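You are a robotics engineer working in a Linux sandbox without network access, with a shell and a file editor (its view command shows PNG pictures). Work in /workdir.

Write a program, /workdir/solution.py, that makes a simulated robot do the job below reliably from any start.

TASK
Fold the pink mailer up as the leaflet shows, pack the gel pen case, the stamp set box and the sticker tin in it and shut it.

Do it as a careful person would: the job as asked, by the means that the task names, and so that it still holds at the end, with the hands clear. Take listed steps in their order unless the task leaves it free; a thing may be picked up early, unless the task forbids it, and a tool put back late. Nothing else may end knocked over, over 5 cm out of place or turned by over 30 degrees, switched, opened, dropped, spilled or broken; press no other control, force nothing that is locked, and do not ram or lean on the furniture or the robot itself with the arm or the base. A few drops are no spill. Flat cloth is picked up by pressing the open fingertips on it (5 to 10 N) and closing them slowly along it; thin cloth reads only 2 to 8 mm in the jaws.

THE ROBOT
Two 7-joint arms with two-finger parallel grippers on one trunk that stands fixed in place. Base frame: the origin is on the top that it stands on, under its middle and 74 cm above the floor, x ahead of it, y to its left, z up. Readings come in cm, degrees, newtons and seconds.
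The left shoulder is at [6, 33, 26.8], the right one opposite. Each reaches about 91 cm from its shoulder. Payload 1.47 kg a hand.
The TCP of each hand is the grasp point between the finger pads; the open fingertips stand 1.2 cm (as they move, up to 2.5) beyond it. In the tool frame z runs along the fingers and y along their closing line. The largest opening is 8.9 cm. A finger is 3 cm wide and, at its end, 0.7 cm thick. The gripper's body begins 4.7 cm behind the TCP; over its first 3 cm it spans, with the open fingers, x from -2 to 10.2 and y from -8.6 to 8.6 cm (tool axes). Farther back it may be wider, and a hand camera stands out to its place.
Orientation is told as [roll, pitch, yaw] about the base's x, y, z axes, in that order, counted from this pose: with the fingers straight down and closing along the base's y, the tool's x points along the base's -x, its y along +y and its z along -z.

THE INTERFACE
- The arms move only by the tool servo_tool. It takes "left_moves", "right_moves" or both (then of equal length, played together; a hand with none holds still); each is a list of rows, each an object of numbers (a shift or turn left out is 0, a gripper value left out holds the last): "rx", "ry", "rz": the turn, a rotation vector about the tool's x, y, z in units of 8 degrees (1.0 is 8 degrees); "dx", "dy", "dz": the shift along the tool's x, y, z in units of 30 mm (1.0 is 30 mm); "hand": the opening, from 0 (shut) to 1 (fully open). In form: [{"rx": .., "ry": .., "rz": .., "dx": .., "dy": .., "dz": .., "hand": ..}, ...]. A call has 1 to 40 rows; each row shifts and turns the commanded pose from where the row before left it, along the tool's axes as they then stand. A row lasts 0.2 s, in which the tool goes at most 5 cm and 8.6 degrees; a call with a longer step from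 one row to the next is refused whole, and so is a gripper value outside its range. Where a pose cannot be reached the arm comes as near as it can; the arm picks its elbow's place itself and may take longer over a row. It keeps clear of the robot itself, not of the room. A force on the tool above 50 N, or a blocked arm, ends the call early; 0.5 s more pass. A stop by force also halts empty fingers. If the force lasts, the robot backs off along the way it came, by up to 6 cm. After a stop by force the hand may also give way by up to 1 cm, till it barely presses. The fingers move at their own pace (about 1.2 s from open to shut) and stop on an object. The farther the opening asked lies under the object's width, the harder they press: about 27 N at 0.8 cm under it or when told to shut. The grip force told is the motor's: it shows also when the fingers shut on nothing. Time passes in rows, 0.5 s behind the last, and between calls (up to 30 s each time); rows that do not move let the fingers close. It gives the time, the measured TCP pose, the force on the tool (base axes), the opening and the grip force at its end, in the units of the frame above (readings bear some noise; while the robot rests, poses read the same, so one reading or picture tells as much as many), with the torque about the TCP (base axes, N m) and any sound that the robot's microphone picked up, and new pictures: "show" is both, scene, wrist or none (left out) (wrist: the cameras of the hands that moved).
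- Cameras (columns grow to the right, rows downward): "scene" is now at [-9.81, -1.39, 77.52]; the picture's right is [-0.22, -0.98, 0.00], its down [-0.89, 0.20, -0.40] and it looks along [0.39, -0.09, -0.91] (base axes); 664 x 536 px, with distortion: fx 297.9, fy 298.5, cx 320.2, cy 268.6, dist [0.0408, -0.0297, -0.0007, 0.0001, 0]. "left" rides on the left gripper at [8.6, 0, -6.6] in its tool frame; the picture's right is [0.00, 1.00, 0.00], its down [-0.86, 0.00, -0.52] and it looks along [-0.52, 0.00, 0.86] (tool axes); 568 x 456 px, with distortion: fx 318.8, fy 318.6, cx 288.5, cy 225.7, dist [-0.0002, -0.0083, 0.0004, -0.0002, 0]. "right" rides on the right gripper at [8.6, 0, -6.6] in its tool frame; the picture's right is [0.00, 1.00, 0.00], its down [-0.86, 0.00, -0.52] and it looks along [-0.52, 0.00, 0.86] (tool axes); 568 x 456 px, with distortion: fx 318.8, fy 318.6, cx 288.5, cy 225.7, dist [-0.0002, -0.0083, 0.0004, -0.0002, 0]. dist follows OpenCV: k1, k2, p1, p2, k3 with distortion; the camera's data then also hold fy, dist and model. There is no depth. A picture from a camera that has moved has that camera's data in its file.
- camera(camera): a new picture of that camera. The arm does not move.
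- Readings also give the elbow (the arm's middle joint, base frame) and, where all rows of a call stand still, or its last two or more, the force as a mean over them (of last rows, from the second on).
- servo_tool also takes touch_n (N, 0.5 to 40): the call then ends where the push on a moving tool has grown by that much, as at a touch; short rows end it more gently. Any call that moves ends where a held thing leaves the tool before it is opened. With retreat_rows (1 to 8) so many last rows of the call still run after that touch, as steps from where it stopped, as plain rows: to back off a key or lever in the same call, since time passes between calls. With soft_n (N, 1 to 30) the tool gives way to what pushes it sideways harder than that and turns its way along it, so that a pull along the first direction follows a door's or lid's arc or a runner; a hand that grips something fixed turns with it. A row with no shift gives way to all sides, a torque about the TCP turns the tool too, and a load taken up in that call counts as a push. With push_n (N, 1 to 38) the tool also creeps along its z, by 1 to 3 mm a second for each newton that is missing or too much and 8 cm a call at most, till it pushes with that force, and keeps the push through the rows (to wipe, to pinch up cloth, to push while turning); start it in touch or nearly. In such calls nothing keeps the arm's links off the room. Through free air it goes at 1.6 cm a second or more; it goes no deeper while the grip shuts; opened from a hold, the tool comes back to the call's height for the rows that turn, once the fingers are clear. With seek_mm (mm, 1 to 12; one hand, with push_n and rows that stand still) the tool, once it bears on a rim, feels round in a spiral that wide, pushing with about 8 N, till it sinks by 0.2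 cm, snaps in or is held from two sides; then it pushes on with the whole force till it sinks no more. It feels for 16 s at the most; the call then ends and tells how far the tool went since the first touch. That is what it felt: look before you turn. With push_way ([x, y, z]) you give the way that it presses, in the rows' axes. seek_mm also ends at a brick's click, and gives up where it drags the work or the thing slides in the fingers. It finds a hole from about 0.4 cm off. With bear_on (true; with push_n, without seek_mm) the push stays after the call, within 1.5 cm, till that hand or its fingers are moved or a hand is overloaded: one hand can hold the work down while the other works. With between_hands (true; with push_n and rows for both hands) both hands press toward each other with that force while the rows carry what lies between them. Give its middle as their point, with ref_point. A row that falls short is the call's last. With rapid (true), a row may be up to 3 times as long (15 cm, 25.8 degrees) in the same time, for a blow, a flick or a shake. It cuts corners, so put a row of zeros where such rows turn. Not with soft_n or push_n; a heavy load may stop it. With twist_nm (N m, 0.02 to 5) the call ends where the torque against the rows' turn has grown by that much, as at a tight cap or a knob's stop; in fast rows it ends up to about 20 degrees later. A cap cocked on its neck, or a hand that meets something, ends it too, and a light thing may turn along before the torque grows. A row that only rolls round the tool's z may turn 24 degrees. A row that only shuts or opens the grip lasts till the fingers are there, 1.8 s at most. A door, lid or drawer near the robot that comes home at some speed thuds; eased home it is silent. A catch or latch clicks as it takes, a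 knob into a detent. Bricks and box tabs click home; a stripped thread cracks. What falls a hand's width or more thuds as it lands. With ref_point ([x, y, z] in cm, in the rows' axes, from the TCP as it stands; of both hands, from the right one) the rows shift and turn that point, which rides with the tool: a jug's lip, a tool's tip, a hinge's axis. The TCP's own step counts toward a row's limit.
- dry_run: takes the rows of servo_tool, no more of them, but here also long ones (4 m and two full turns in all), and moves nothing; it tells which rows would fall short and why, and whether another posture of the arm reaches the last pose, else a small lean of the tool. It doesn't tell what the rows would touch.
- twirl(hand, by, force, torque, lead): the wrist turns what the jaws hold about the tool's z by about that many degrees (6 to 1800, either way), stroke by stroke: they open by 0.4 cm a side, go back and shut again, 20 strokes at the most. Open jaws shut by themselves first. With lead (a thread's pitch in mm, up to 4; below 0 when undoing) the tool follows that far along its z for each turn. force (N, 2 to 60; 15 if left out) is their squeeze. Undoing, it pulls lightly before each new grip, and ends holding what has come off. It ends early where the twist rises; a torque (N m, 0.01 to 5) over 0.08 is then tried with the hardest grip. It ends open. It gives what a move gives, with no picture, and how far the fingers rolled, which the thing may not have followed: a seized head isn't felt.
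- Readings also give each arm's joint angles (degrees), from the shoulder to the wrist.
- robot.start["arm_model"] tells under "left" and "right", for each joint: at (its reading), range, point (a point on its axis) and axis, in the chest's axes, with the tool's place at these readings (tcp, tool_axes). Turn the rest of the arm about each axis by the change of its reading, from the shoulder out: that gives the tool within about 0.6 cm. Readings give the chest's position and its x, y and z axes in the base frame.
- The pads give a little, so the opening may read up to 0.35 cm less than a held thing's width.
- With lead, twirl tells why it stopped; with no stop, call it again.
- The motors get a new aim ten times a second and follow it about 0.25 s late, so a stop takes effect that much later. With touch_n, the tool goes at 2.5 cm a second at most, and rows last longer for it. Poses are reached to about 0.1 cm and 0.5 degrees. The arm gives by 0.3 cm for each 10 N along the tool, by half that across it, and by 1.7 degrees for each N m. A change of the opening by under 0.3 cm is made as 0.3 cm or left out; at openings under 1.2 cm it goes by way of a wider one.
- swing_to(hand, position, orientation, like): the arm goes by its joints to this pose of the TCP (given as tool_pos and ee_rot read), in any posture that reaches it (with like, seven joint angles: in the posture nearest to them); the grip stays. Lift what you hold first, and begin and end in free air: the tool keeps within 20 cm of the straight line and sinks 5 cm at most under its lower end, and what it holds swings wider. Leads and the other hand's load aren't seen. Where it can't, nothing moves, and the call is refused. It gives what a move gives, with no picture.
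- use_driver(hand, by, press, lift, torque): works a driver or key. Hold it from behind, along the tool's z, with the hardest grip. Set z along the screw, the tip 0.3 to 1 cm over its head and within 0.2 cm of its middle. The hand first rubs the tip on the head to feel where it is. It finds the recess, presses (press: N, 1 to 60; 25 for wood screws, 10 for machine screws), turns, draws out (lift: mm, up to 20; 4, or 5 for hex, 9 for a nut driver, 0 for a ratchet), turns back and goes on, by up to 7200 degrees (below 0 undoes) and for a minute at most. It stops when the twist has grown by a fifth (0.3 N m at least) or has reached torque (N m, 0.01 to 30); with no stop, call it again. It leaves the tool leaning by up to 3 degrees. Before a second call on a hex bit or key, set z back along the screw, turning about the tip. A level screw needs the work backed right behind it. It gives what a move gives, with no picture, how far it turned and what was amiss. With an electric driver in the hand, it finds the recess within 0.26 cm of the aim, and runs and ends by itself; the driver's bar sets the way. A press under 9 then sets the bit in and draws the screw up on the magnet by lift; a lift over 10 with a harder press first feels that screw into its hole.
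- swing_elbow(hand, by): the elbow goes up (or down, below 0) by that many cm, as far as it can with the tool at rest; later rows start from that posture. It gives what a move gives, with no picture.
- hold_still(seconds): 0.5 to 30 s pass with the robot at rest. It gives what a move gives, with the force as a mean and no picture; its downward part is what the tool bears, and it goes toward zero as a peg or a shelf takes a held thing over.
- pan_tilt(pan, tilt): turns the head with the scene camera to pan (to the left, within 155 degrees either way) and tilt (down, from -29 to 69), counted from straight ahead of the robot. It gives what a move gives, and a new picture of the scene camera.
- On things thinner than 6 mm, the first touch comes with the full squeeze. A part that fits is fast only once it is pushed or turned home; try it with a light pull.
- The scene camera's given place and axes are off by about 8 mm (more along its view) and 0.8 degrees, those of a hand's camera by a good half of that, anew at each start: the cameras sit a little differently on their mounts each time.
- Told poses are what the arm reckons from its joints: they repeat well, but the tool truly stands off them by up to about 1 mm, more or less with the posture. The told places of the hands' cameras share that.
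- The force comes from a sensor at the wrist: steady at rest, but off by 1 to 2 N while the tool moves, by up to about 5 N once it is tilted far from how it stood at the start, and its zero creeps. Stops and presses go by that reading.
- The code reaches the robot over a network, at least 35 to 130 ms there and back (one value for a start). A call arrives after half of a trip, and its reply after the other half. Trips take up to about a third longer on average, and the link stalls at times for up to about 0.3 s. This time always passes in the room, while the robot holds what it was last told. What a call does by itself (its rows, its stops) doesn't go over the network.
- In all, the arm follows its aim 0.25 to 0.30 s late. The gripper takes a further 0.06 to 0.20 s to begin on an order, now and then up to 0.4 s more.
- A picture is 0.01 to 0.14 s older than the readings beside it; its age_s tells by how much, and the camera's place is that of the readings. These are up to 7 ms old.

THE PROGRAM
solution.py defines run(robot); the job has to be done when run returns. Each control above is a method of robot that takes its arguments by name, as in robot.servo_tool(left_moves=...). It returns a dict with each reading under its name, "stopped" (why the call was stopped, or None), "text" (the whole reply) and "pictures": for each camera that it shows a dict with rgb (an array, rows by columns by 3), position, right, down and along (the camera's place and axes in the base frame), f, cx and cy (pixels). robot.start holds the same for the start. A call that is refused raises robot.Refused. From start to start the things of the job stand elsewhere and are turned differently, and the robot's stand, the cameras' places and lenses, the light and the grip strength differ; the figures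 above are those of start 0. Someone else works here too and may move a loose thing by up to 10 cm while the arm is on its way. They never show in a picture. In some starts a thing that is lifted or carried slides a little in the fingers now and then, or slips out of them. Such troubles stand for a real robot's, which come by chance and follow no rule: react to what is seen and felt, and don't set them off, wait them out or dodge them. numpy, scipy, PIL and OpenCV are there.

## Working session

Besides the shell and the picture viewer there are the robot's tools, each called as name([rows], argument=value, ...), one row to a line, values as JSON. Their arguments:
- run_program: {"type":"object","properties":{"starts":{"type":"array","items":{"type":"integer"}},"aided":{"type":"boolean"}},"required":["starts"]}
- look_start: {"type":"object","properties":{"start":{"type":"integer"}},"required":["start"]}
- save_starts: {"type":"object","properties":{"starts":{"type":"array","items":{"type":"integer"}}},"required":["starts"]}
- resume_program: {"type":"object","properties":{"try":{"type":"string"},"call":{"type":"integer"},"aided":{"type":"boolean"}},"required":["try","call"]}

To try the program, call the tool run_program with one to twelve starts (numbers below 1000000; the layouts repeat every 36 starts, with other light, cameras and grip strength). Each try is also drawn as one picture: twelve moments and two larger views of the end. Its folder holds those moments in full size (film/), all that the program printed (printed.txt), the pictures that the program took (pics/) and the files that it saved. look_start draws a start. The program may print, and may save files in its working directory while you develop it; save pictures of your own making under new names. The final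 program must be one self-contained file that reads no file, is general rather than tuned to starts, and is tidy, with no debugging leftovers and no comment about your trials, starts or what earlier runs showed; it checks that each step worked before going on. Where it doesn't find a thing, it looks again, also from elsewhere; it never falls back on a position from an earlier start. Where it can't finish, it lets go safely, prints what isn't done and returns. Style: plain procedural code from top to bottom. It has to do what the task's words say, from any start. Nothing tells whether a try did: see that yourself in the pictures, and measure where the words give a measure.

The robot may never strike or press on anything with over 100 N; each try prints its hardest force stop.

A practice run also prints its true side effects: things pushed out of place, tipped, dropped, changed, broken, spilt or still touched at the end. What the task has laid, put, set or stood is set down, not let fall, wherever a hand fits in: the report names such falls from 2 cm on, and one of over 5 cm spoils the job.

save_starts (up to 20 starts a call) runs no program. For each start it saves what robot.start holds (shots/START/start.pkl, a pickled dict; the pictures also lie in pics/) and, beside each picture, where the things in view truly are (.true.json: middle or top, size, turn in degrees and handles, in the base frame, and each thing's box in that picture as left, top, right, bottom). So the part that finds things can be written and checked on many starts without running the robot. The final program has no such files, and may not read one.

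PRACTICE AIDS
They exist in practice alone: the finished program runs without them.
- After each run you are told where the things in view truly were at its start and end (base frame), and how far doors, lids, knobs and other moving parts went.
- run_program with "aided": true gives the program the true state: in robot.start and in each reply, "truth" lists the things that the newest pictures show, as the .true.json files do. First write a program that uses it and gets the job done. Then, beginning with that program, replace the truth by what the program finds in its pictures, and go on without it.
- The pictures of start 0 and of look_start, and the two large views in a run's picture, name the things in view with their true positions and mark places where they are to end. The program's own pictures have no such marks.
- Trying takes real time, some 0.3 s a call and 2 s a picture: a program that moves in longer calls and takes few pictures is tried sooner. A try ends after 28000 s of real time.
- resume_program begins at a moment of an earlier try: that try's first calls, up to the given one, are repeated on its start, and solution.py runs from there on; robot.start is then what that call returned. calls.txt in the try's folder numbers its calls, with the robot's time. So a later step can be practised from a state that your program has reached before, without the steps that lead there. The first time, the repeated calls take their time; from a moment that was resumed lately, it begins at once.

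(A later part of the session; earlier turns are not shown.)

run_program(starts=[1,37], aided=true)

```text
start 1: the program ran to its end; ended at 70 s after 54 calls; force stops 0; side effects: order box is still touched; picture: runs/021_start1/film.png
truly, at the start (base frame, cm): pink mailer middle [34.3, -18.9, 0.2], turned 84.0 degrees; gel pen case middle [21.3, 22.8, 1.4], turned 74.0 degrees; pink mailer inside top [33.9, -18.9, 0.3], turned 84.0 degrees; stamp set box middle [29.5, 20.4, 1.5], turned 74.0 degrees; sticker tin middle [37.6, 18.1, 1.4], turned 74.0 degrees; pink mailer front wall middle [43.3, -19.9, 0.2], turned to 0.0 degrees (shut 90.0, open 0.0); order board middle [29.5, 20.4, 0.3], turned 74.0 degrees; pink mailer right front ear middle [44.5, -8.2, 0.2], turned to -0.0 degrees (shut 90.0, open 0.0); pink mailer left front ear middle [41.9, -31.6, 0.2], turned to -0.0 degrees (shut 90.0, open 0.0); pink mailer right inner wall middle [36.6, 1.2, 0.2], turned to 0.0 degrees (shut 90.0, open 0.0); pink mailer right outer wall middle [35.8, -6.0, 0.2], turned to -0.0 degrees (shut 90.0, open 0.0); pink mailer left outer wall middle [32.8, -31.8, 0.2], turned to -0.0 degrees (shut 90.0, open 0.0); pink mailer right wall top middle [36.2, -2.4, 0.2], turned to 0.0 degrees (shut 90.0, open 0.0); pink mailer back wall middle [25.2, -17.9, 0.2], turned to -0.0 degrees (shut 90.0, open 0.0); pink mailer left wall top middle [32.4, -35.4, 0.2], turned to 0.0 degrees (shut 90.0, open 0.0); pink mailer right back ear middle [26.7, -6.2, 0.2], turned to 0.0 degrees (shut 90.0, open 0.0)
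truly, at the end (base frame, cm): pink mailer middle [33.5, -19.2, 0.2], turned 78.0 degrees; gel pen case middle [21.3, 22.8, 1.4], turned 74.0 degrees; pink mailer inside top [33.1, -19.2, 0.3], turned 78.0 degrees; stamp set box middle [29.5, 20.4, 1.5], turned 74.0 degrees; sticker tin middle [37.6, 18.1, 1.4], turned 74.0 degrees; pink mailer front wall middle [42.4, -21.1, 0.2], turned to 0.0 degrees (shut 90.0, open 0.0); pink mailer left front ear middle [39.8, -32.7, 0.2], turned to 0.9 degrees (shut 90.0, open 0.0); pink mailer right outer wall middle [36.2, -6.6, 0.2], turned to 0.0 degrees (shut 90.0, open 0.0); pink mailer back wall middle [24.6, -17.3, 0.2], turned to 0.0 degrees (shut 90.0, open 0.0); pink mailer right back ear middle [27.2, -5.8, 0.2], turned to 0.0 degrees (shut 90.0, open 0.0); pink mailer right wall top middle [37.0, -3.0, 0.2], turned to -0.0 degrees (shut 90.0, open 0.0); pink mailer right front ear middle [44.7, -9.6, 0.2], turned to 0.0 degrees (shut 90.0, open 0.0); pink mailer left outer wall middle [30.8, -31.9, 0.2], turned to 0.1 degrees (shut 90.0, open 0.0); pink mailer right inner wall middle [37.7, 0.6, 0.2], turned to -0.0 degrees (shut 90.0, open 0.0); pink mailer left wall top middle [30.0, -35.5, 0.2], turned to -0.0 degrees (shut 90.0, open 0.0); pink mailer lid middle [15.8, -15.4, 0.2], turned to -0.0 degrees (shut 90.0, open 0.0)
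truly, parts that move: pink mailer front wall turns from 90 (shut) to 0 (open) degrees: 0 at the start, 0 to 9.6 on the way, 0 at the end; pink mailer right front ear turns from 90 (shut) to 0 (open) degrees: -0 at the start, -0 to -0 on the way, 0 at the end; pink mailer left front ear turns from 90 (shut) to 0 (open) degrees: -0 at the start, -0 to 0.9 on the way, 0.9 at the end; pink mailer right inner wall turns from 90 (shut) to 0 (open) degrees: 0 at the start, 0 to 0 on the way, -0 at the end; pink mailer right outer wall turns from 90 (shut) to 0 (open) degrees: -0 at the start, -0 to -0 on the way, 0 at the end; pink mailer left outer wall turns from 90 (shut) to 0 (open) degrees: -0 at the start, -0 to 0.2 on the way, 0.1 at the end; pink mailer right wall top turns from 90 (shut) to 0 (open) degrees: 0 at the start, 0 to 0 on the way, -0 at the end; pink mailer back wall turns from 90 (shut) to 0 (open) degrees: -0 at the start, -0 to -0 on the way, 0 at the end

start 37: the program ran to its end; ended at 73 s after 54 calls; force stops 0; side effects: order box is still touched; picture: runs/021_start37/film.png
truly, at the start (base frame, cm): pink mailer middle [34.3, -18.9, 0.2], turned 84.0 degrees; gel pen case middle [21.3, 22.8, 1.4], turned 74.0 degrees; pink mailer inside top [33.9, -18.8, 0.3], turned 84.0 degrees; stamp set box middle [29.5, 20.4, 1.5], turned 74.0 degrees; sticker tin middle [37.6, 18.1, 1.4], turned 74.0 degrees; order board middle [29.5, 20.4, 0.3], turned 74.0 degrees; pink mailer right inner wall middle [36.6, 1.2, 0.2], turned to 0.0 degrees (shut 90.0, open 0.0); pink mailer right outer wall middle [35.8, -6.0, 0.2], turned to -0.0 degrees (shut 90.0, open 0.0); pink mailer right front ear middle [44.5, -8.2, 0.2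], turned to -0.0 degrees (shut 90.0, open 0.0); pink mailer right wall top middle [36.2, -2.4, 0.2], turned to 0.0 degrees (shut 90.0, open 0.0); pink mailer front wall middle [43.3, -19.9, 0.2], turned to 0.0 degrees (shut 90.0, open 0.0); pink mailer right back ear middle [26.7, -6.2, 0.2], turned to 0.0 degrees (shut 90.0, open 0.0); pink mailer back wall middle [25.2, -17.9, 0.2], turned to -0.0 degrees (shut 90.0, open 0.0); pink mailer right lid wing middle [17.6, -6.0, 0.2], turned to 0.0 degrees (shut 90.0, open 0.0); pink mailer left front ear middle [41.9, -31.6, 0.2], turned to -0.0 degrees (shut 90.0, open 0.0); pink mailer left outer wall middle [32.8, -31.8, 0.2], turned to -0.0 degrees (shut 90.0, open 0.0)
truly, at the end (base frame, cm): pink mailer middle [33.9, -19.3, 0.2], turned 80.0 degrees; gel pen case middle [21.3, 22.8, 1.4], turned 74.0 degrees; pink mailer inside top [33.6, -19.2, 0.3], turned 80.0 degrees; stamp set box middle [29.5, 20.4, 1.5], turned 74.0 degrees; sticker tin middle [37.6, 18.1, 1.4], turned 74.0 degrees; pink mailer front wall middle [42.9, -20.8, 0.2], turned to 0.0 degrees (shut 90.0, open 0.0); pink mailer left front ear middle [40.8, -32.4, 0.2], turned to -0.0 degrees (shut 90.0, open 0.0); pink mailer right outer wall middle [36.1, -6.5, 0.2], turned to 0.0 degrees (shut 90.0, open 0.0); pink mailer back wall middle [25.0, -17.7, 0.2], turned to 0.0 degrees (shut 90.0, open 0.0); pink mailer right back ear middle [27.1, -6.1, 0.2], turned to 0.0 degrees (shut 90.0, open 0.0); pink mailer right wall top middle [36.8, -2.9, 0.2], turned to -0.0 degrees (shut 90.0, open 0.0); pink mailer right front ear middle [44.8, -9.2, 0.2], turned to 0.0 degrees (shut 90.0, open 0.0); pink mailer left outer wall middle [31.8, -32.1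, 0.2], turned to 0.1 degrees (shut 90.0, open 0.0); pink mailer right inner wall middle [37.4, 0.7, 0.2], turned to -0.0 degrees (shut 90.0, open 0.0); pink mailer left wall top middle [31.1, -35.7, 0.2], turned to -0.0 degrees (shut 90.0, open 0.0); pink mailer lid middle [16.2, -16.2, 0.2], turned to -0.0 degrees (shut 90.0, open 0.0)
truly, parts that move: pink mailer right inner wall turns from 90 (shut) to 0 (open) degrees: 0 at the start, 0 to 0 on the way, -0 at the end; pink mailer right outer wall turns from 90 (shut) to 0 (open) degrees: -0 at the start, -0 to -0 on the way, 0 at the end; pink mailer right front ear turns from 90 (shut) to 0 (open) degrees: -0 at the start, -0 to -0 on the way, 0 at the end; pink mailer right wall top turns from 90 (shut) to 0 (open) degrees: 0 at the start, 0 to 0 on the way, -0 at the end; pink mailer front wall turns from 90 (shut) to 0 (open) degrees: 0 at the start, 0 to 9.5 on the way, 0 at the end; pink mailer right back ear turns from 90 (shut) to 0 (open) degrees: 0 at the start, 0 to 0 on the way, 0 at the end; pink mailer back wall turns from 90 (shut) to 0 (open) degrees: -0 at the start, -0 to -0 on the way, 0 at the end; pink mailer right lid wing turns from 90 (shut) to 0 (open) degrees: 0 at the start, 0 to 0 on the way, 0 at the end
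```

```bash
cd /workdir/runs; for k in 1 37; do grep -v '^q \|swing' 021_start$k/log.txt | cut -c1-150; done
```

```text
start 1
hold left [-6.2  8.8 26.9] -1.4457142857142855
(3, 0, 0, 0.0, 0.9, 0.5) down z0.05 Fz0.3 a0.0 | N2.3 Fz6.4 slip 0.19 | N0.2 a0.0 slip 0.95
(3, 0, 0, -0.08, 0.9, 0.15) down z-0.00 Fz1.3 a0.0 | N11.1 Fz0.2 slip -0.07 | N11.0 a9.5 slip -0.04
(3, 25, 0, 0.0, 0.9, 0.3) down z0.05 Fz0.9 a0.0 | N10.2 Fz0.0 slip -0.01 | N10.6 a9.2 slip 0.00
(3, 25, 12, 0.0, 0.9, 0.3) down z0.02 Fz2.1 a0.0 | N9.9 Fz-0.3 slip 0.06 | N-0.1 a0.0 slip 0.86
(3, 25, -12, 0.0, 0.9, 0.3) down z0.06 Fz0.9 a0.0 | N10.0 Fz-0.1 slip 0.00 | N10.0 a8.8 slip 0.04
(3, 0, 0, 0.0, 0.9, 0.5) down z0.03 Fz0.2 a0.0 | N10.4 Fz0.0 slip -0.04 | N10.6 a9.4 slip -0.01
(3, 25, 12, 0.06, 0.9, 0.3) down z0.06 Fz0.4 a0.0 | N8.9 Fz0.4 slip 0.12 | N-0.2 a0.7 slip 0.77
(3, 25, -12, 0.06, 0.9, 0.3) down z0.05 Fz0.2 a0.7 | N10.2 Fz-0.2 slip -0.05 | N9.2 a9.6 slip -0.00
(3, 0, 0, 0.06, 0.9, 0.3) down z0.06 Fz0.1 a0.0 | N0.4 Fz3.5 slip 0.22 | N0.2 a0.0 slip 0.92
start 37
hold left [-7.1  9.1 27.2] -1.42
(3, 35, 12, 0.0, 0.7, 0.3) down z0.05 Fz1.7 a0.0 | N9.7 Fz0.7 slip -0.02 | N9.8 a9.3 slip 0.00
(3, 35, -12, 0.0, 0.7, 0.3) down z0.07 Fz1.1 a0.0 | N10.6 Fz0.7 slip 0.01 | N10.8 a9.1 slip 0.02
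(8, 25, 12, 0.0, 0.7, 0.3) down z0.04 Fz0.8 a0.0 | N9.9 Fz0.3 slip 0.01 | N10.1 a9.1 slip -0.01
(8, 25, -12, 0.0, 0.7, 0.3) down z0.06 Fz0.9 a0.0 | N10.2 Fz0.1 slip -0.03 | N10.1 a9.3 slip -0.01
(3, 25, 25, 0.0, 0.7, 0.3) down z0.05 Fz2.4 a0.0 | N5.9 Fz3.9 slip 0.23 | N1.4 a0.0 slip 0.86
(3, 25, -25, 0.0, 0.7, 0.3) down z0.01 Fz2.1 a0.0 | N10.9 Fz0.4 slip 0.00 | N11.4 a8.8 slip 0.03
(3, 25, 12, -0.08, 0.7, 0.3) down z-0.01 Fz3.5 a0.1 | N10.9 Fz0.5 slip -0.03 | N10.7 a9.4 slip -0.04
(3, 25, -12, -0.08, 0.7, 0.3) down z0.00 Fz2.9 a0.0 | N10.5 Fz0.3 slip -0.02 | N10.4 a8.8 slip 0.03
(3, 0, 0, 0.0, 0.7, 0.3) down z0.02 Fz0.3 a0.1 | N8.0 Fz-0.8 slip -0.02 | N7.9 a9.5 slip -0.02
```

```bash
cd /workdir; ls; ls dev; cat dev/lib0.py; cat dev/mk.py
```

```text
dev
pics
runs
shots
solution.py
start0
v
e1.py
e10.py
e11.py
e12.py
e13.py
e2.py
e3.py
e4.py
e5.py
e6.py
e7.py
e8.py
e9.py
keys.pkl
lib0.py
log.txt
maps.py
mk.py
mont.py
ortho.py
import numpy as np, cv2, json
from scipy.spatial.transform import Rotation as Rot
R0 = np.diag([-1.0, 1.0, -1.0])
S = {}
def rpy(r): return Rot.from_euler('xyz', r, degrees=True).as_matrix() @ R0
def to_rpy(R): return Rot.from_matrix(R @ R0.T).as_euler('xyz', degrees=True)
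def pose(h):
    r = S['r']; return np.array(r[h+'_tool_pos'], float), rpy(r[h+'_ee_rot'])
def rows_to(p0, Ra, p1, Rb, step=4.0, turn=8.0, hand=None):
    rv = Rot.from_matrix(Ra.T @ Rb).as_rotvec()
    n = int(max(1, np.ceil(np.linalg.norm(p1-p0)/step), np.ceil(np.degrees(np.linalg.norm(rv))/turn)))
    out = []; R = Ra
    for i in range(n):
        d = R.T @ (p1-p0)/n/3.0; w = np.degrees(rv)/n/8
        row = dict(dx=d[0], dy=d[1], dz=d[2], rx=w[0], ry=w[1], rz=w[2])
        if hand is not None: row['hand'] = hand
        out.append({k: float(v) for k, v in row.items()}); R = R @ Rot.from_rotvec(rv/n).as_matrix()
    return out
def go(h, p, R=None, hand=None, step=4.0, turn=8.0, **kw):
    p0, Ra = pose(h)
    rows = rows_to(p0, Ra, np.array(p, float), Ra if R is None else R, step, turn, hand)
    for i in range(0, len(rows), 40):
        S['r'] = S['robot'].servo_tool(**{h+'_moves': rows[i:i+40]}, **kw)
        if S['r']['stopped']: break
    r = S['r']
    print(h, 'want', np.round(p, 2), 'at', r[h+'_tool_pos'], r[h+'_ee_rot'], 'F', r[h+'_wrist_force'], 'w', r[h+'_gripper_width'], r['stopped'], r[h+'_joint angles'])
    return r
def frame(z, x):
    z = np.array(z, float); z /= np.linalg.norm(z); x = np.array(x, float); x = x - z*(x@z); x /= np.linalg.norm(x)
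    return np.column_stack([x, np.cross(z, x), z])
CAM_P = np.array([8.6, 0, -6.6])
CAM_R = np.column_stack([[0, 1, 0], [-0.857, 0, -0.516], [-0.516, 0, 0.857]])
def cam_pose(eye, target, down):
    a = np.array(target, float) - eye; a /= np.linalg.norm(a)
    d = np.array(down, float); d = d - a*(d@a); d /= np.linalg.norm(d)
    Rc = np.column_stack([np.cross(d, a), d, a])
    R = Rot.from_matrix(Rc @ CAM_R.T).as_matrix()
    return np.array(eye, float) - R @ CAM_P, R
def swing(h, p, R, **kw):
    try:
        S['r'] = S['robot'].swing_to(hand=h, position=[float(x) for x in p], orientation=[float(x) for x in to_rpy(R)], **kw)
    except S['robot'].Refused as e:
        print('refused', e); return False
    r = S['r']
    print(h, 'swing', np.round(p, 2), 'at', r[h+'_tool_pos'], r[h+'_ee_rot'], r['stopped'], r[h+'_joint angles'])
    return True
def still(h, n=2, hand=None, **kw):
    row = {'dx': 0.0} if hand is None else {'hand': float(hand)}
    S['r'] = S['robot'].servo_tool(**{h+'_moves': [row]*n}, **kw); return S['r']
def rep(tag=''):
    r = S['r']
    print(tag, 't', r['time'], *[f"| {h[0]} {r[h+'_tool_pos']} {r[h+'_ee_rot']} F{r[h+'_wrist_force']} w{r[h+'_gripper_width']}" for h in ('left', 'right')], r['stopped'])
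SHORT = {'front wall': 'F', 'back wall': 'B', 'lid': 'lid', 'tuck flap': 'tuck'}
def truth(tag=''):
    T = {t['name']: t for t in S['r'].get('truth', [])}
    m = T.get('pink mailer')
    a = {n[12:].replace('left ', 'L').replace('right ', 'R').replace(' wall', '').replace('wall ', '').replace('front ear', 'fe').replace('back ear', 'be').replace('lid wing', 'wing'): t['now'] for n, t in T.items() if 'now' in t}
    print('   T', tag, m and (m['centre'], m['yaw'], m['tilt']), ' '.join(f'{k}={v:.0f}' for k, v in sorted(a.items())))
    return T
import builtins
_log = open('log.txt', 'w')
def print(*a, **k):
    builtins.print(*a, **k, file=_log, flush=True)
def skew(a): return np.array([[0, -a[2], a[1]], [a[2], 0, -a[0]], [-a[1], a[0], 0]])
ARM = {}
def load_arms(start):
    for h in ('left', 'right'):
        m = start['arm_model'][h]; ax = np.array(m['axis']); ax /= np.linalg.norm(ax, axis=1)[:, None]
        K = np.array([skew(a) for a in ax]); c = np.array([0, 0, 26.8])
        u, _, vt = np.linalg.svd(np.array(m['tool_axes']).T)
        ARM[h] = dict(at=np.array(m['at']), lim=np.array(m['range']), pt=np.array(m['point'])+c, ax=ax, K=K, K2=K@K, tcp=np.array(m['tcp'])+c, R=u@vt)
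def fk(h, q):
    A = ARM[h]; t = np.radians(q-A['at'])
    E = np.eye(3)+np.sin(t)[:, None, None]*A['K']+(1-np.cos(t))[:, None, None]*A['K2']
    R = np.eye(3); p = np.zeros(3); pts = np.empty((7, 3)); axs = np.empty((7, 3))
    for i in range(7):
        pts[i] = R@A['pt'][i]+p; axs[i] = R@A['ax'][i]
        R = R@E[i]; p = pts[i]-R@A['pt'][i]
    return R@A['tcp']+p, R@A['R'], pts, axs
def rotvec(R):
    w = np.array([R[2, 1]-R[1, 2], R[0, 2]-R[2, 0], R[1, 0]-R[0, 1]])/2; s = np.linalg.norm(w); c = (np.trace(R)-1)/2
    if s < 1e-6: return w if c > 0 else Rot.from_matrix(R).as_rotvec()
    return w/s*np.arctan2(s, c)
def ik(h, p, R, q0, iters=60, pull=0.0):
    A = ARM[h]; q = np.array(q0, float); lo, hi = A['lim'][:, 0]+3, A['lim'][:, 1]-3
    for it in range(iters):
        pc, Rc, pts, axs = fk(h, q)
        e = np.r_[p-pc, 25*rotvec(R@Rc.T)]; n = np.linalg.norm(e)
        if n < 0.03 and (pull == 0 or it > iters-15): return q
        J = np.vstack([np.cross(axs, pc-pts).T, 25*axs.T])
        Ji = J.T@np.linalg.inv(J@J.T+2.0*np.eye(6))
        dq = Ji@(e*min(1, 12/max(n, 1e-9)))
        if pull and it < iters-15:
            x = (2*q-lo-hi)/(hi-lo); g = -x**5*pull; g[2] -= 0.05*np.radians(q[2]); g[4] -= 0.02*np.radians(q[4])
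            dq += g-Ji@(J@g)
        q = np.clip(q+np.degrees(dq), lo, hi)
    return None
def best_q(h, p, R):
    az = np.degrees(np.arctan2(p[1]-ARM[h]['pt'][0][1], p[0]-6))*np.sign(ARM[h]['ax'][0][2]); best = None
    for j5, j6 in [(0, 70), (70, 70), (-70, 70), (0, -20), (140, 70), (-140, 70)]:
        for j7 in (-110, 0, 110):
            q = ik(h, p, R, [az, 10, 0, 100, j5, j6, j7], pull=0.3)
            if q is None: continue
            lim = ARM[h]['lim']; x = (2*q-lim[:, 0]-lim[:, 1])/(lim[:, 1]-lim[:, 0])
            c = np.sum(x**6)+0.3*np.radians(q[2])**2+0.05*np.radians(q[4])**2
            if best is None or c < best[0]: best = (c, q)
    return None if best is None else best[1]
def reach(h, p, R):
    q = best_q(h, np.array(p, float), R)
    if q is None: print('no ik', h, p); return False
    print('q', np.round(q))
    return swing(h, p, R, like=[float(x) for x in q])
def begin(robot):
    S['robot'] = robot; S['r'] = robot.start
    if 'arm_model' in robot.start: load_arms(robot.start)
Z = np.array([0, 0, 1.0]); CMD = {}
def sync(h): CMD[h] = pose(h)
def cmd(h):
    if h not in CMD: sync(h)
    return CMD[h]
_swing = swing
def swing(h, p, R, **kw):
    ok = _swing(h, p, R, **kw)
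    if ok: CMD[h] = (np.array(p, float), R)
    return ok
def mkrows(h, way, step, turn):
    p, R = cmd(h); rows = []; ps = []
    for w in way:
        p1, R1 = np.array(w[0], float), (R if w[1] is None else w[1])
        rr = rows_to(p, R, p1, R1, step, turn, w[2] if len(w) > 2 else None); rows += rr; p, R = p1, R1
    return rows, (p, R)
def path(h, way, step=3.0, turn=8.0, **kw):
    rows, end = mkrows(h, way, step, turn)
    for i in range(0, len(rows), 40):
        S['r'] = r = S['robot'].servo_tool(**{h+'_moves': rows[i:i+40]}, **kw)
        if r['stopped'] or 'out of reach' in r['text']:
            print('  !', [l for l in r['text'].split('\n') if 'stopped' in l or 'out of reach' in l][0][:110]); sync(h); return False
    CMD[h] = end; return True
def go(h, p, R=None, hand=None, **kw): return path(h, [(p, R, hand)], **kw)
def tipz(w): 
    s = np.clip((w/2-0.9)/5.5, -1, 1); return 5.91+np.sqrt(5.5**2-(w/2-0.9)**2)+6.09-15.0
def tip(h, t, R, off=(0, 0), w=0.0):
    return np.array(t, float)-R@np.array([off[0], off[1], tipz(w)])
def mframe(T=None):
    T = T or {t['name']: t for t in S['r']['truth']}
    m = T['pink mailer']; a = np.radians(m['yaw']-90)
    if 'pink mailer inside' in T:
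        d = np.array(m['centre'][:2])-T['pink mailer inside']['top'][:2]
        if d[0]*np.cos(a)+d[1]*np.sin(a) < 0: a += np.pi
    U = np.array([np.cos(a), np.sin(a), 0]); V = np.array([-np.sin(a), np.cos(a), 0]); C = np.r_[m['centre'][:2], 0]
    return (lambda u, v, z: C+u*U+v*V+z*Z), U, V
def hold(h, t, R, depth=0.45):
    p = tip(h, t, R)
    go(h, p+Z*1.5, R, hand=0); still(h, 1, hand=0); go(h, p-Z*depth, R, step=0.5)
def F(h): return np.array(S['r'][h+'_wrist_force'])
def look(c='scene'): S['r'] = S['robot'].camera(camera=c)

AM0 = {'left': {'at': [28.54, -0.39, 4.26, 113.45, 0.03, 66.97, -147.25], 'range': [[-175.0, 175.0], [-116.0, 118.0], [-175.0, 175.0], [-3.0, 181.0], [-175.0, 175.0], [-95.0, 178.0], [-175.0, 175.0]], 'point': [[6.0, 33.0, 0.0], [6.0, 33.0, 0.0], [5.82, 33.1, 29.3], [10.24, 30.25, 29.34], [39.28, 11.54, 23.06], [39.28, 11.54, 23.06], [45.66, 7.42, 13.35]], 'axis': [[0.0, 0.0, -1.0], [0.4778, 0.8785, 0.0], [0.006, -0.0033, -1.0], [0.5418, 0.8405, 0.0005], [-0.7735, 0.4983, 0.3917], [0.5416, 0.8407, 0.0], [0.0005, -0.0003, 1.0]], 'slides': [False, False, False, False, False, False, False], 'tcp': [45.65, 7.43, -1.63], 'tool_axes': [[-1.0, 0.0008, 0.0005], [0.0008, 1.0, 0.0002], [-0.0005, 0.0003, -1.0]]}, 'right': {'at': [83.06, -34.81, -74.51, 118.07, -34.63, 75.37, -158.36], 'range': [[-175.0, 175.0], [-116.0, 118.0], [-175.0, 175.0], [-3.0, 181.0], [-175.0, 175.0], [-95.0, 178.0], [-175.0, 175.0]], 'point': [[6.0, -33.0, 0.0], [6.0, -33.0, 0.0], [3.98, -49.6, 24.06], [9.14, -49.07, 24.86], [43.08, -40.38, 22.41], [43.08, -40.38, 22.41], [50.15, -37.58, 12.71]], 'axis': [[0.0, 0.0, 1.0], [-0.9927, 0.1208, 0.0], [-0.069, -0.5666, 0.8211], [-0.1696, 0.8177, 0.5501], [0.8999, 0.356, -0.2519], [-0.3679, 0.9299, 0.0], [0.0007, 0.0003, -1.0]], 'slides':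 [False, False, False, False, False, False, False], 'tcp': [50.16, -37.58, -2.27], 'tool_axes': [[-1.0, 0.0009, -0.0007], [0.0009, 1.0, 0.0003], [0.0007, 0.0003, -1.0]]}}
def begin(robot):
    S['robot'] = robot; S['r'] = robot.start
    load_arms(robot.start if 'arm_model' in robot.start else {'arm_model': AM0})
def fixed_frame(c, yaw):
    a = np.radians(yaw); U = np.array([np.cos(a), np.sin(a), 0]); V = np.array([-np.sin(a), np.cos(a), 0]); C = np.r_[c, 0]
    return (lambda u, v, z: C+u*U+v*V+z*Z), U, V
def rp(h, M, U, V, tag=''):
    p, R = pose(h); t = p+R[:, 2]*tipz(S['r'][h+'_gripper_width'])-M(0, 0, 0); f = F(h)
    print(tag, f'tip {t@U:.2f} {t@V:.2f} {t[2]:.2f}  F {f@U:.1f} {f@V:.1f} {f[2]:.1f}', 'other', S['r'][('left' if h == 'right' else 'right')+'_wrist_force'], *[l for l in S['r']['text'].split('\n') if 'sound' in l or 'hear' in l])
def ang(n):
    return next((t['now'] for t in S['r']['truth'] if t['name'] == 'pink mailer '+n), None)
def cen():
    return next(((t['centre'], t['yaw'], t['tilt']) for t in S['r']['truth'] if t['name'] == 'pink mailer'), None)
def rot(a, deg): return Rot.from_rotvec(np.radians(deg)*np.array(a, float)).as_matrix()
def hold(h, t, R, n, off=(0, 0)):
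    p = tip(h, t, R, off)
    path(h, [(p+Z*2, R, 0), (p+Z*0.3, R, 0)], step=2); f0 = F(h)
    go(h, p-Z*0.3, step=0.3)
    for i in range(5):
        f = (F(h)-f0)[2]
        if f > n*0.85: break
        go(h, cmd(h)[0]-Z*np.clip((n-f)/35, 0.1, 0.5), step=0.25)
    print('hold', h, F(h)-f0, cmd(h)[0][2]-p[2])
def stat(h, M, U, V, tag, *names):
    p, R = pose(h); w = S['r'][h+'_gripper_width']; B = p+R[:, 2]*tipz(w)-M(0, 0, 0); f = F(h); tq = np.array(S["r"][h+"_ft_torque"]); o = F('left' if h == 'right' else 'right')
    print(tag, f't{S["r"]["time"]:.0f} tip {B@U:.2f} {B@V:.2f} {B[2]:.2f} w {w} F {f@U:.1f} {f@V:.1f} {f[2]:.1f} T {tq@U:.2f} {tq@V:.2f} {tq[2]:.2f} o {o@U:.0f} {o@V:.0f} {o[2]:.0f}', *[f'{n}={ang(n)}' for n in names], cen(), *[l for l in S['r']['text'].split('\n') if 'sound' in l or 'hear' in l])
# mk.py files... : joins the files into solution.py, with a table that tells the saved starts apart (experiments only)
import sys, glob, pickle, os, numpy as np
cache = pickle.load(open('keys.pkl', 'rb')) if os.path.exists('keys.pkl') else {}
for d in glob.glob('../shots/*'):
    n = int(d.split('/')[-1])
    if n not in cache:
        im = pickle.load(open(d+'/start.pkl', 'rb'))['pictures']['scene']['rgb']
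        cache[n] = [round(float(x), 2) for x in np.r_[im[:268].mean((0, 1)), im[268:].mean((0, 1))]]
pickle.dump(cache, open('keys.pkl', 'wb'))
src = ''.join(open(f).read() for f in sys.argv[1:])
src += '''
KEYS = %r
def which(robot):
    im = robot.start['pictures']['scene']['rgb']; k = np.r_[im[:268].mean((0, 1)), im[268:].mean((0, 1))]
    return min(KEYS, key=lambda n: np.abs(k-KEYS[n]).sum())
''' % cache
open('../solution.py', 'w').write(src)
```

```bash
cd /workdir; cat dev/e11.py; cat dev/e13.py; ls runs; ls runs/021_*
```

```text
def front(robot):
    M, U, V = mframe(); h = 'right'; v = -4.5
    def P(u, z, tau, w=8.88, wc=None):
        R = frame(-Z*np.cos(np.radians(tau))-U*np.sin(np.radians(tau)), -V); d = R[:, 1]*np.sign(R[:, 1]@U)
        return M(u, v, z)-d*w/2-R[:, 2]*tipz(w), R, (w if wc is None else wc)/8.88
    st = lambda tag: stat(h, M, U, V, tag, 'front wall')
    RL = frame(-Z-0.6*V, V)
    reach('left', tip('left', M(1, 5, 6), RL), RL); still('left', 1, hand=0)
    p, R, _ = P(13.4, 7, 3); reach(h, p, R); look()
    hold('left', M(1, 5, 0.3), RL, 25, off=(1.4, 0))
    M, U, V = mframe()
    path(h, [P(12.9, 1.5, 3), P(12.9, 0.02, 3)], step=1.5); st('down')
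    path(h, [P(12.4-1.0, 0.02, 3)], step=0.5); st('pushed')
    path(h, [P(5.75+6.65*np.cos(t)-1.1, 6.65*np.sin(t)-0.3, 3) for t in np.radians([10, 20, 30, 40])]); st('lifted')
    path(h, [P(13.5, 4, 3), P(13.5, 2, 15), P(13, 0.25, 15)]); st('back')
    way = []
    for a in [8, 16, 24, 32, 42, 52, 64, 76, 88]:
        t = np.radians(a); e = np.array([5.75+0.15*np.sin(t), 0.15-0.15*np.cos(t)])+6.65*np.array([np.cos(t), np.sin(t)])
        tau = 15*np.interp(a, [64, 88], [1, 0]); k = np.interp(a, [8, 32, 50], [0.5, 0.5, 0.1]); lag = np.interp(a, [8, 42, 88], [0.7, 0.9, 3])
        way.append(P(e[0]-k-lag*np.tan(np.radians(tau)), max(0.25, e[1]-lag), tau))
    path(h, way[:4]); st('32'); path(h, way[4:]); st('88')
    path(h, [P(6.0, 3.7, 0, 3), P(6.0, 3.7, 0, 3), (M(5.75, v, 3.6+tipz(3)), P(0, 0, 0)[1], 3/8.88), (M(5.75, v, 3.6+tipz(0.3)), None, 0)], step=1.5); still(h, 1, hand=0); still(h, 2); st('pinched')
    return M, U, V, v
def crease(robot):
    M, U, V, v = front(robot); h = 'right'
    st = lambda tag: stat(h, M, U, V, tag, 'front wall', 'left outer wall', 'right outer wall')
    def W(a, wc=0):
        t = np.radians(a); d = U*np.cos(t)+Z*np.sin(t); R = frame(-d, -V)
        return M(5.75, v, 0.15)+d*(3.45+tipz(0.3)), R, wc/8.88
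    go('left', cmd('left')[0]+Z*8+V*8)
    last = 90
    for a in [100, 110, 125, 115, 105, 95, 80, 60, 75, 90, 105]:
        path(h, [W(x) for x in np.linspace(last, a, 4)[1:]], turn=5); still(h, 2); st(f'W{a}'); last = a
    path(h, [W(92), W(92, 3), W(92, 3)]); still(h, 2); st('open'); look()
    S['r'] = robot.hold_still(seconds=10); st('later')
    path(h, [W(90), W(90)]); still(h, 1, hand=0); st('pinched')
    p, R = cmd(h)
    go(h, p+Z*3); still(h, 3); st('lifted'); look()
    go(h, p); c = M(0, -9.58, 0.15)
    for a in [10, 20, 30, 45]:
        Q = rot(U, a); go(h, c+Q@(p-c), Q@R, turn=5); still(h, 2); st(f'rock{a}')
    look(); go(h, p+Z*0.5, R); look(); truth()
def back(robot):
    M, U, V, v = front(robot); h = 'right'
    st = lambda tag: stat(h, M, U, V, tag, 'front wall', 'back wall', 'lid')
    RL = frame(-Z-0.6*V+0.6*U, V)
    path('left', [(cmd('left')[0]+Z*3, None), (tip('left', M(-10.5, 5, 4), RL), RL)])
    hold('left', M(-10.5, 5, 0.3), RL, 15, off=(1.4, -0.3)); look()
    def W(phi, psi, wc=0):
        f, t = np.radians([phi, psi]); d = U*np.cos(t)+Z*np.sin(t); R = frame(-d, -V)
        return M(-5.75+11.5*np.cos(f), v, 0.15+11.5*np.sin(f))+d*(3.45+tipz(0.3)), R, wc/8.88
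    last = 0
    for a in [15, 45, 75, 105, 92]:
        path(h, [W(x, 90+x/10) for x in np.linspace(last, a, 5)[1:]]); st(f'phi{a}'); last = a
        if a == 105: look()
    go('left', cmd('left')[0]+Z*1); go('left', cmd('left')[0]+V*18+Z*5); st('free')
    path(h, [W(x, 99+(92-x)*7/92) for x in np.linspace(92, 0, 12)[1:]]); st('down'); look()
    path(h, [W(0, 90)]); st('90'); look(); truth()
def run(robot):
    begin(robot); k = which(robot); print('start', k)
    {1: crease, 37: back}[k](robot)
def padpose(M, U, V, u, v, z, tau, roll, yaw, w=8.88):
    # the low corner of the outer pad goes to (u, v); z is the height of the finger's lowest point
    R = rot(Z, yaw)@rot(V, tau)@rot(U, roll)@frame(-Z, -V); s = np.sign(R[:, 1]@U); sx = -np.sign(R[2, 0]) if roll else 0
    c = R@np.array([1.5*sx, s*w/2, tipz(w)-0.15])
    low = min((R@np.array([x*1.3, s*(w/2+y), tipz(w)-0.3]))[2] for x in (-1, 1) for y in (0, 0.6))-0.3
    p = M(u, v, 0)-c; p[2] = z-low
    return p, R, w/8.88
def study(robot, trials):
    M, U, V = mframe(); h = 'right'; v = -4.0
    RL = frame(-Z-0.6*V, V)
    reach('left', tip('left', M(-1, 5, 6), RL), RL); still('left', 1, hand=0)
    p, R, _ = padpose(M, U, V, 13.4, v, 7, 3, 0, 0); reach(h, p, R); look()
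    hold('left', M(-1, 5, 0.3), RL, 30, off=(1.4, 0))
    for tau, roll, yaw, z0, push, step in trials:
        M, U, V = mframe(); P = lambda u, z: padpose(M, U, V, u, v, z, tau, roll, yaw)
        path(h, [P(13.2, 2.5), P(12.8, 0.5)]); path(h, [P(12.7, z0)], step=0.25); f0 = F(h); a0 = ang('front wall'); za = pose(h)[0][2]-P(0, 0)[0][2]
        path(h, [P(12.4-push, z0)], step=step); f1 = F(h); a1 = ang('front wall'); z1 = pose(h)[0][2]-P(0, 0)[0][2]
        path(h, [P(12.3-push, 0.9)], step=0.5); f2 = F(h); a2 = ang('front wall'); z2 = pose(h)[0][2]-P(0, 0)[0][2]
        E = lambda a: 6.65*np.sin(np.radians(a))
        print((tau, roll, yaw, z0, push, step), f'down z{za:.2f} Fz{f0[2]:.1f} a{a0} | N{f1@U:.1f} Fz{f1[2]:.1f} slip {z1-E(a1):.2f} | N{f2@U:.1f} a{a2} slip {z2-E(a2):.2f}')
        path(h, [P(13.2, 1.0)])
def run(robot):
    begin(robot); k = which(robot); print('start', k)
    study(robot, {1: [(3, 0, 0, 0.0, 0.9, 0.5), (3, 0, 0, -0.08, 0.9, 0.15), (3, 25, 0, 0.0, 0.9, 0.3), (3, 25, 12, 0.0, 0.9, 0.3), (3, 25, -12, 0.0, 0.9, 0.3), (3, 0, 0, 0.0, 0.9, 0.5), (3, 25, 12, 0.06, 0.9, 0.3), (3, 25, -12, 0.06, 0.9, 0.3), (3, 0, 0, 0.06, 0.9, 0.3)],
      37: [(3, 35, 12, 0.0, 0.7, 0.3), (3, 35, -12, 0.0, 0.7, 0.3), (8, 25, 12, 0.0, 0.7, 0.3), (8, 25, -12, 0.0, 0.7, 0.3), (3, 25, 25, 0.0, 0.7, 0.3), (3, 25, -25, 0.0, 0.7, 0.3), (3, 25, 12, -0.08, 0.7, 0.3), (3, 25, -12, -0.08, 0.7, 0.3), (3, 0, 0, 0.0, 0.7, 0.3)]}[k])
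003_start4
004_start1
005_start3
006_start1
007_start1
008_start1
009_start1
010_start1
011_start1
013_start1
013_start109
013_start37
013_start73
014_start1
014_start109
014_start37
014_start73
015_start1
015_start37
015_start73
016_start1
016_start37
016_start73
017_start1
017_start37
018_start37
019_start37
020_start37
021_start1
021_start37
runs/021_start1:
calls.txt
film
film.png
log.txt
pics
printed.txt
solution.py

runs/021_start37:
calls.txt
film
film.png
log.txt
pics
printed.txt
solution.py
```

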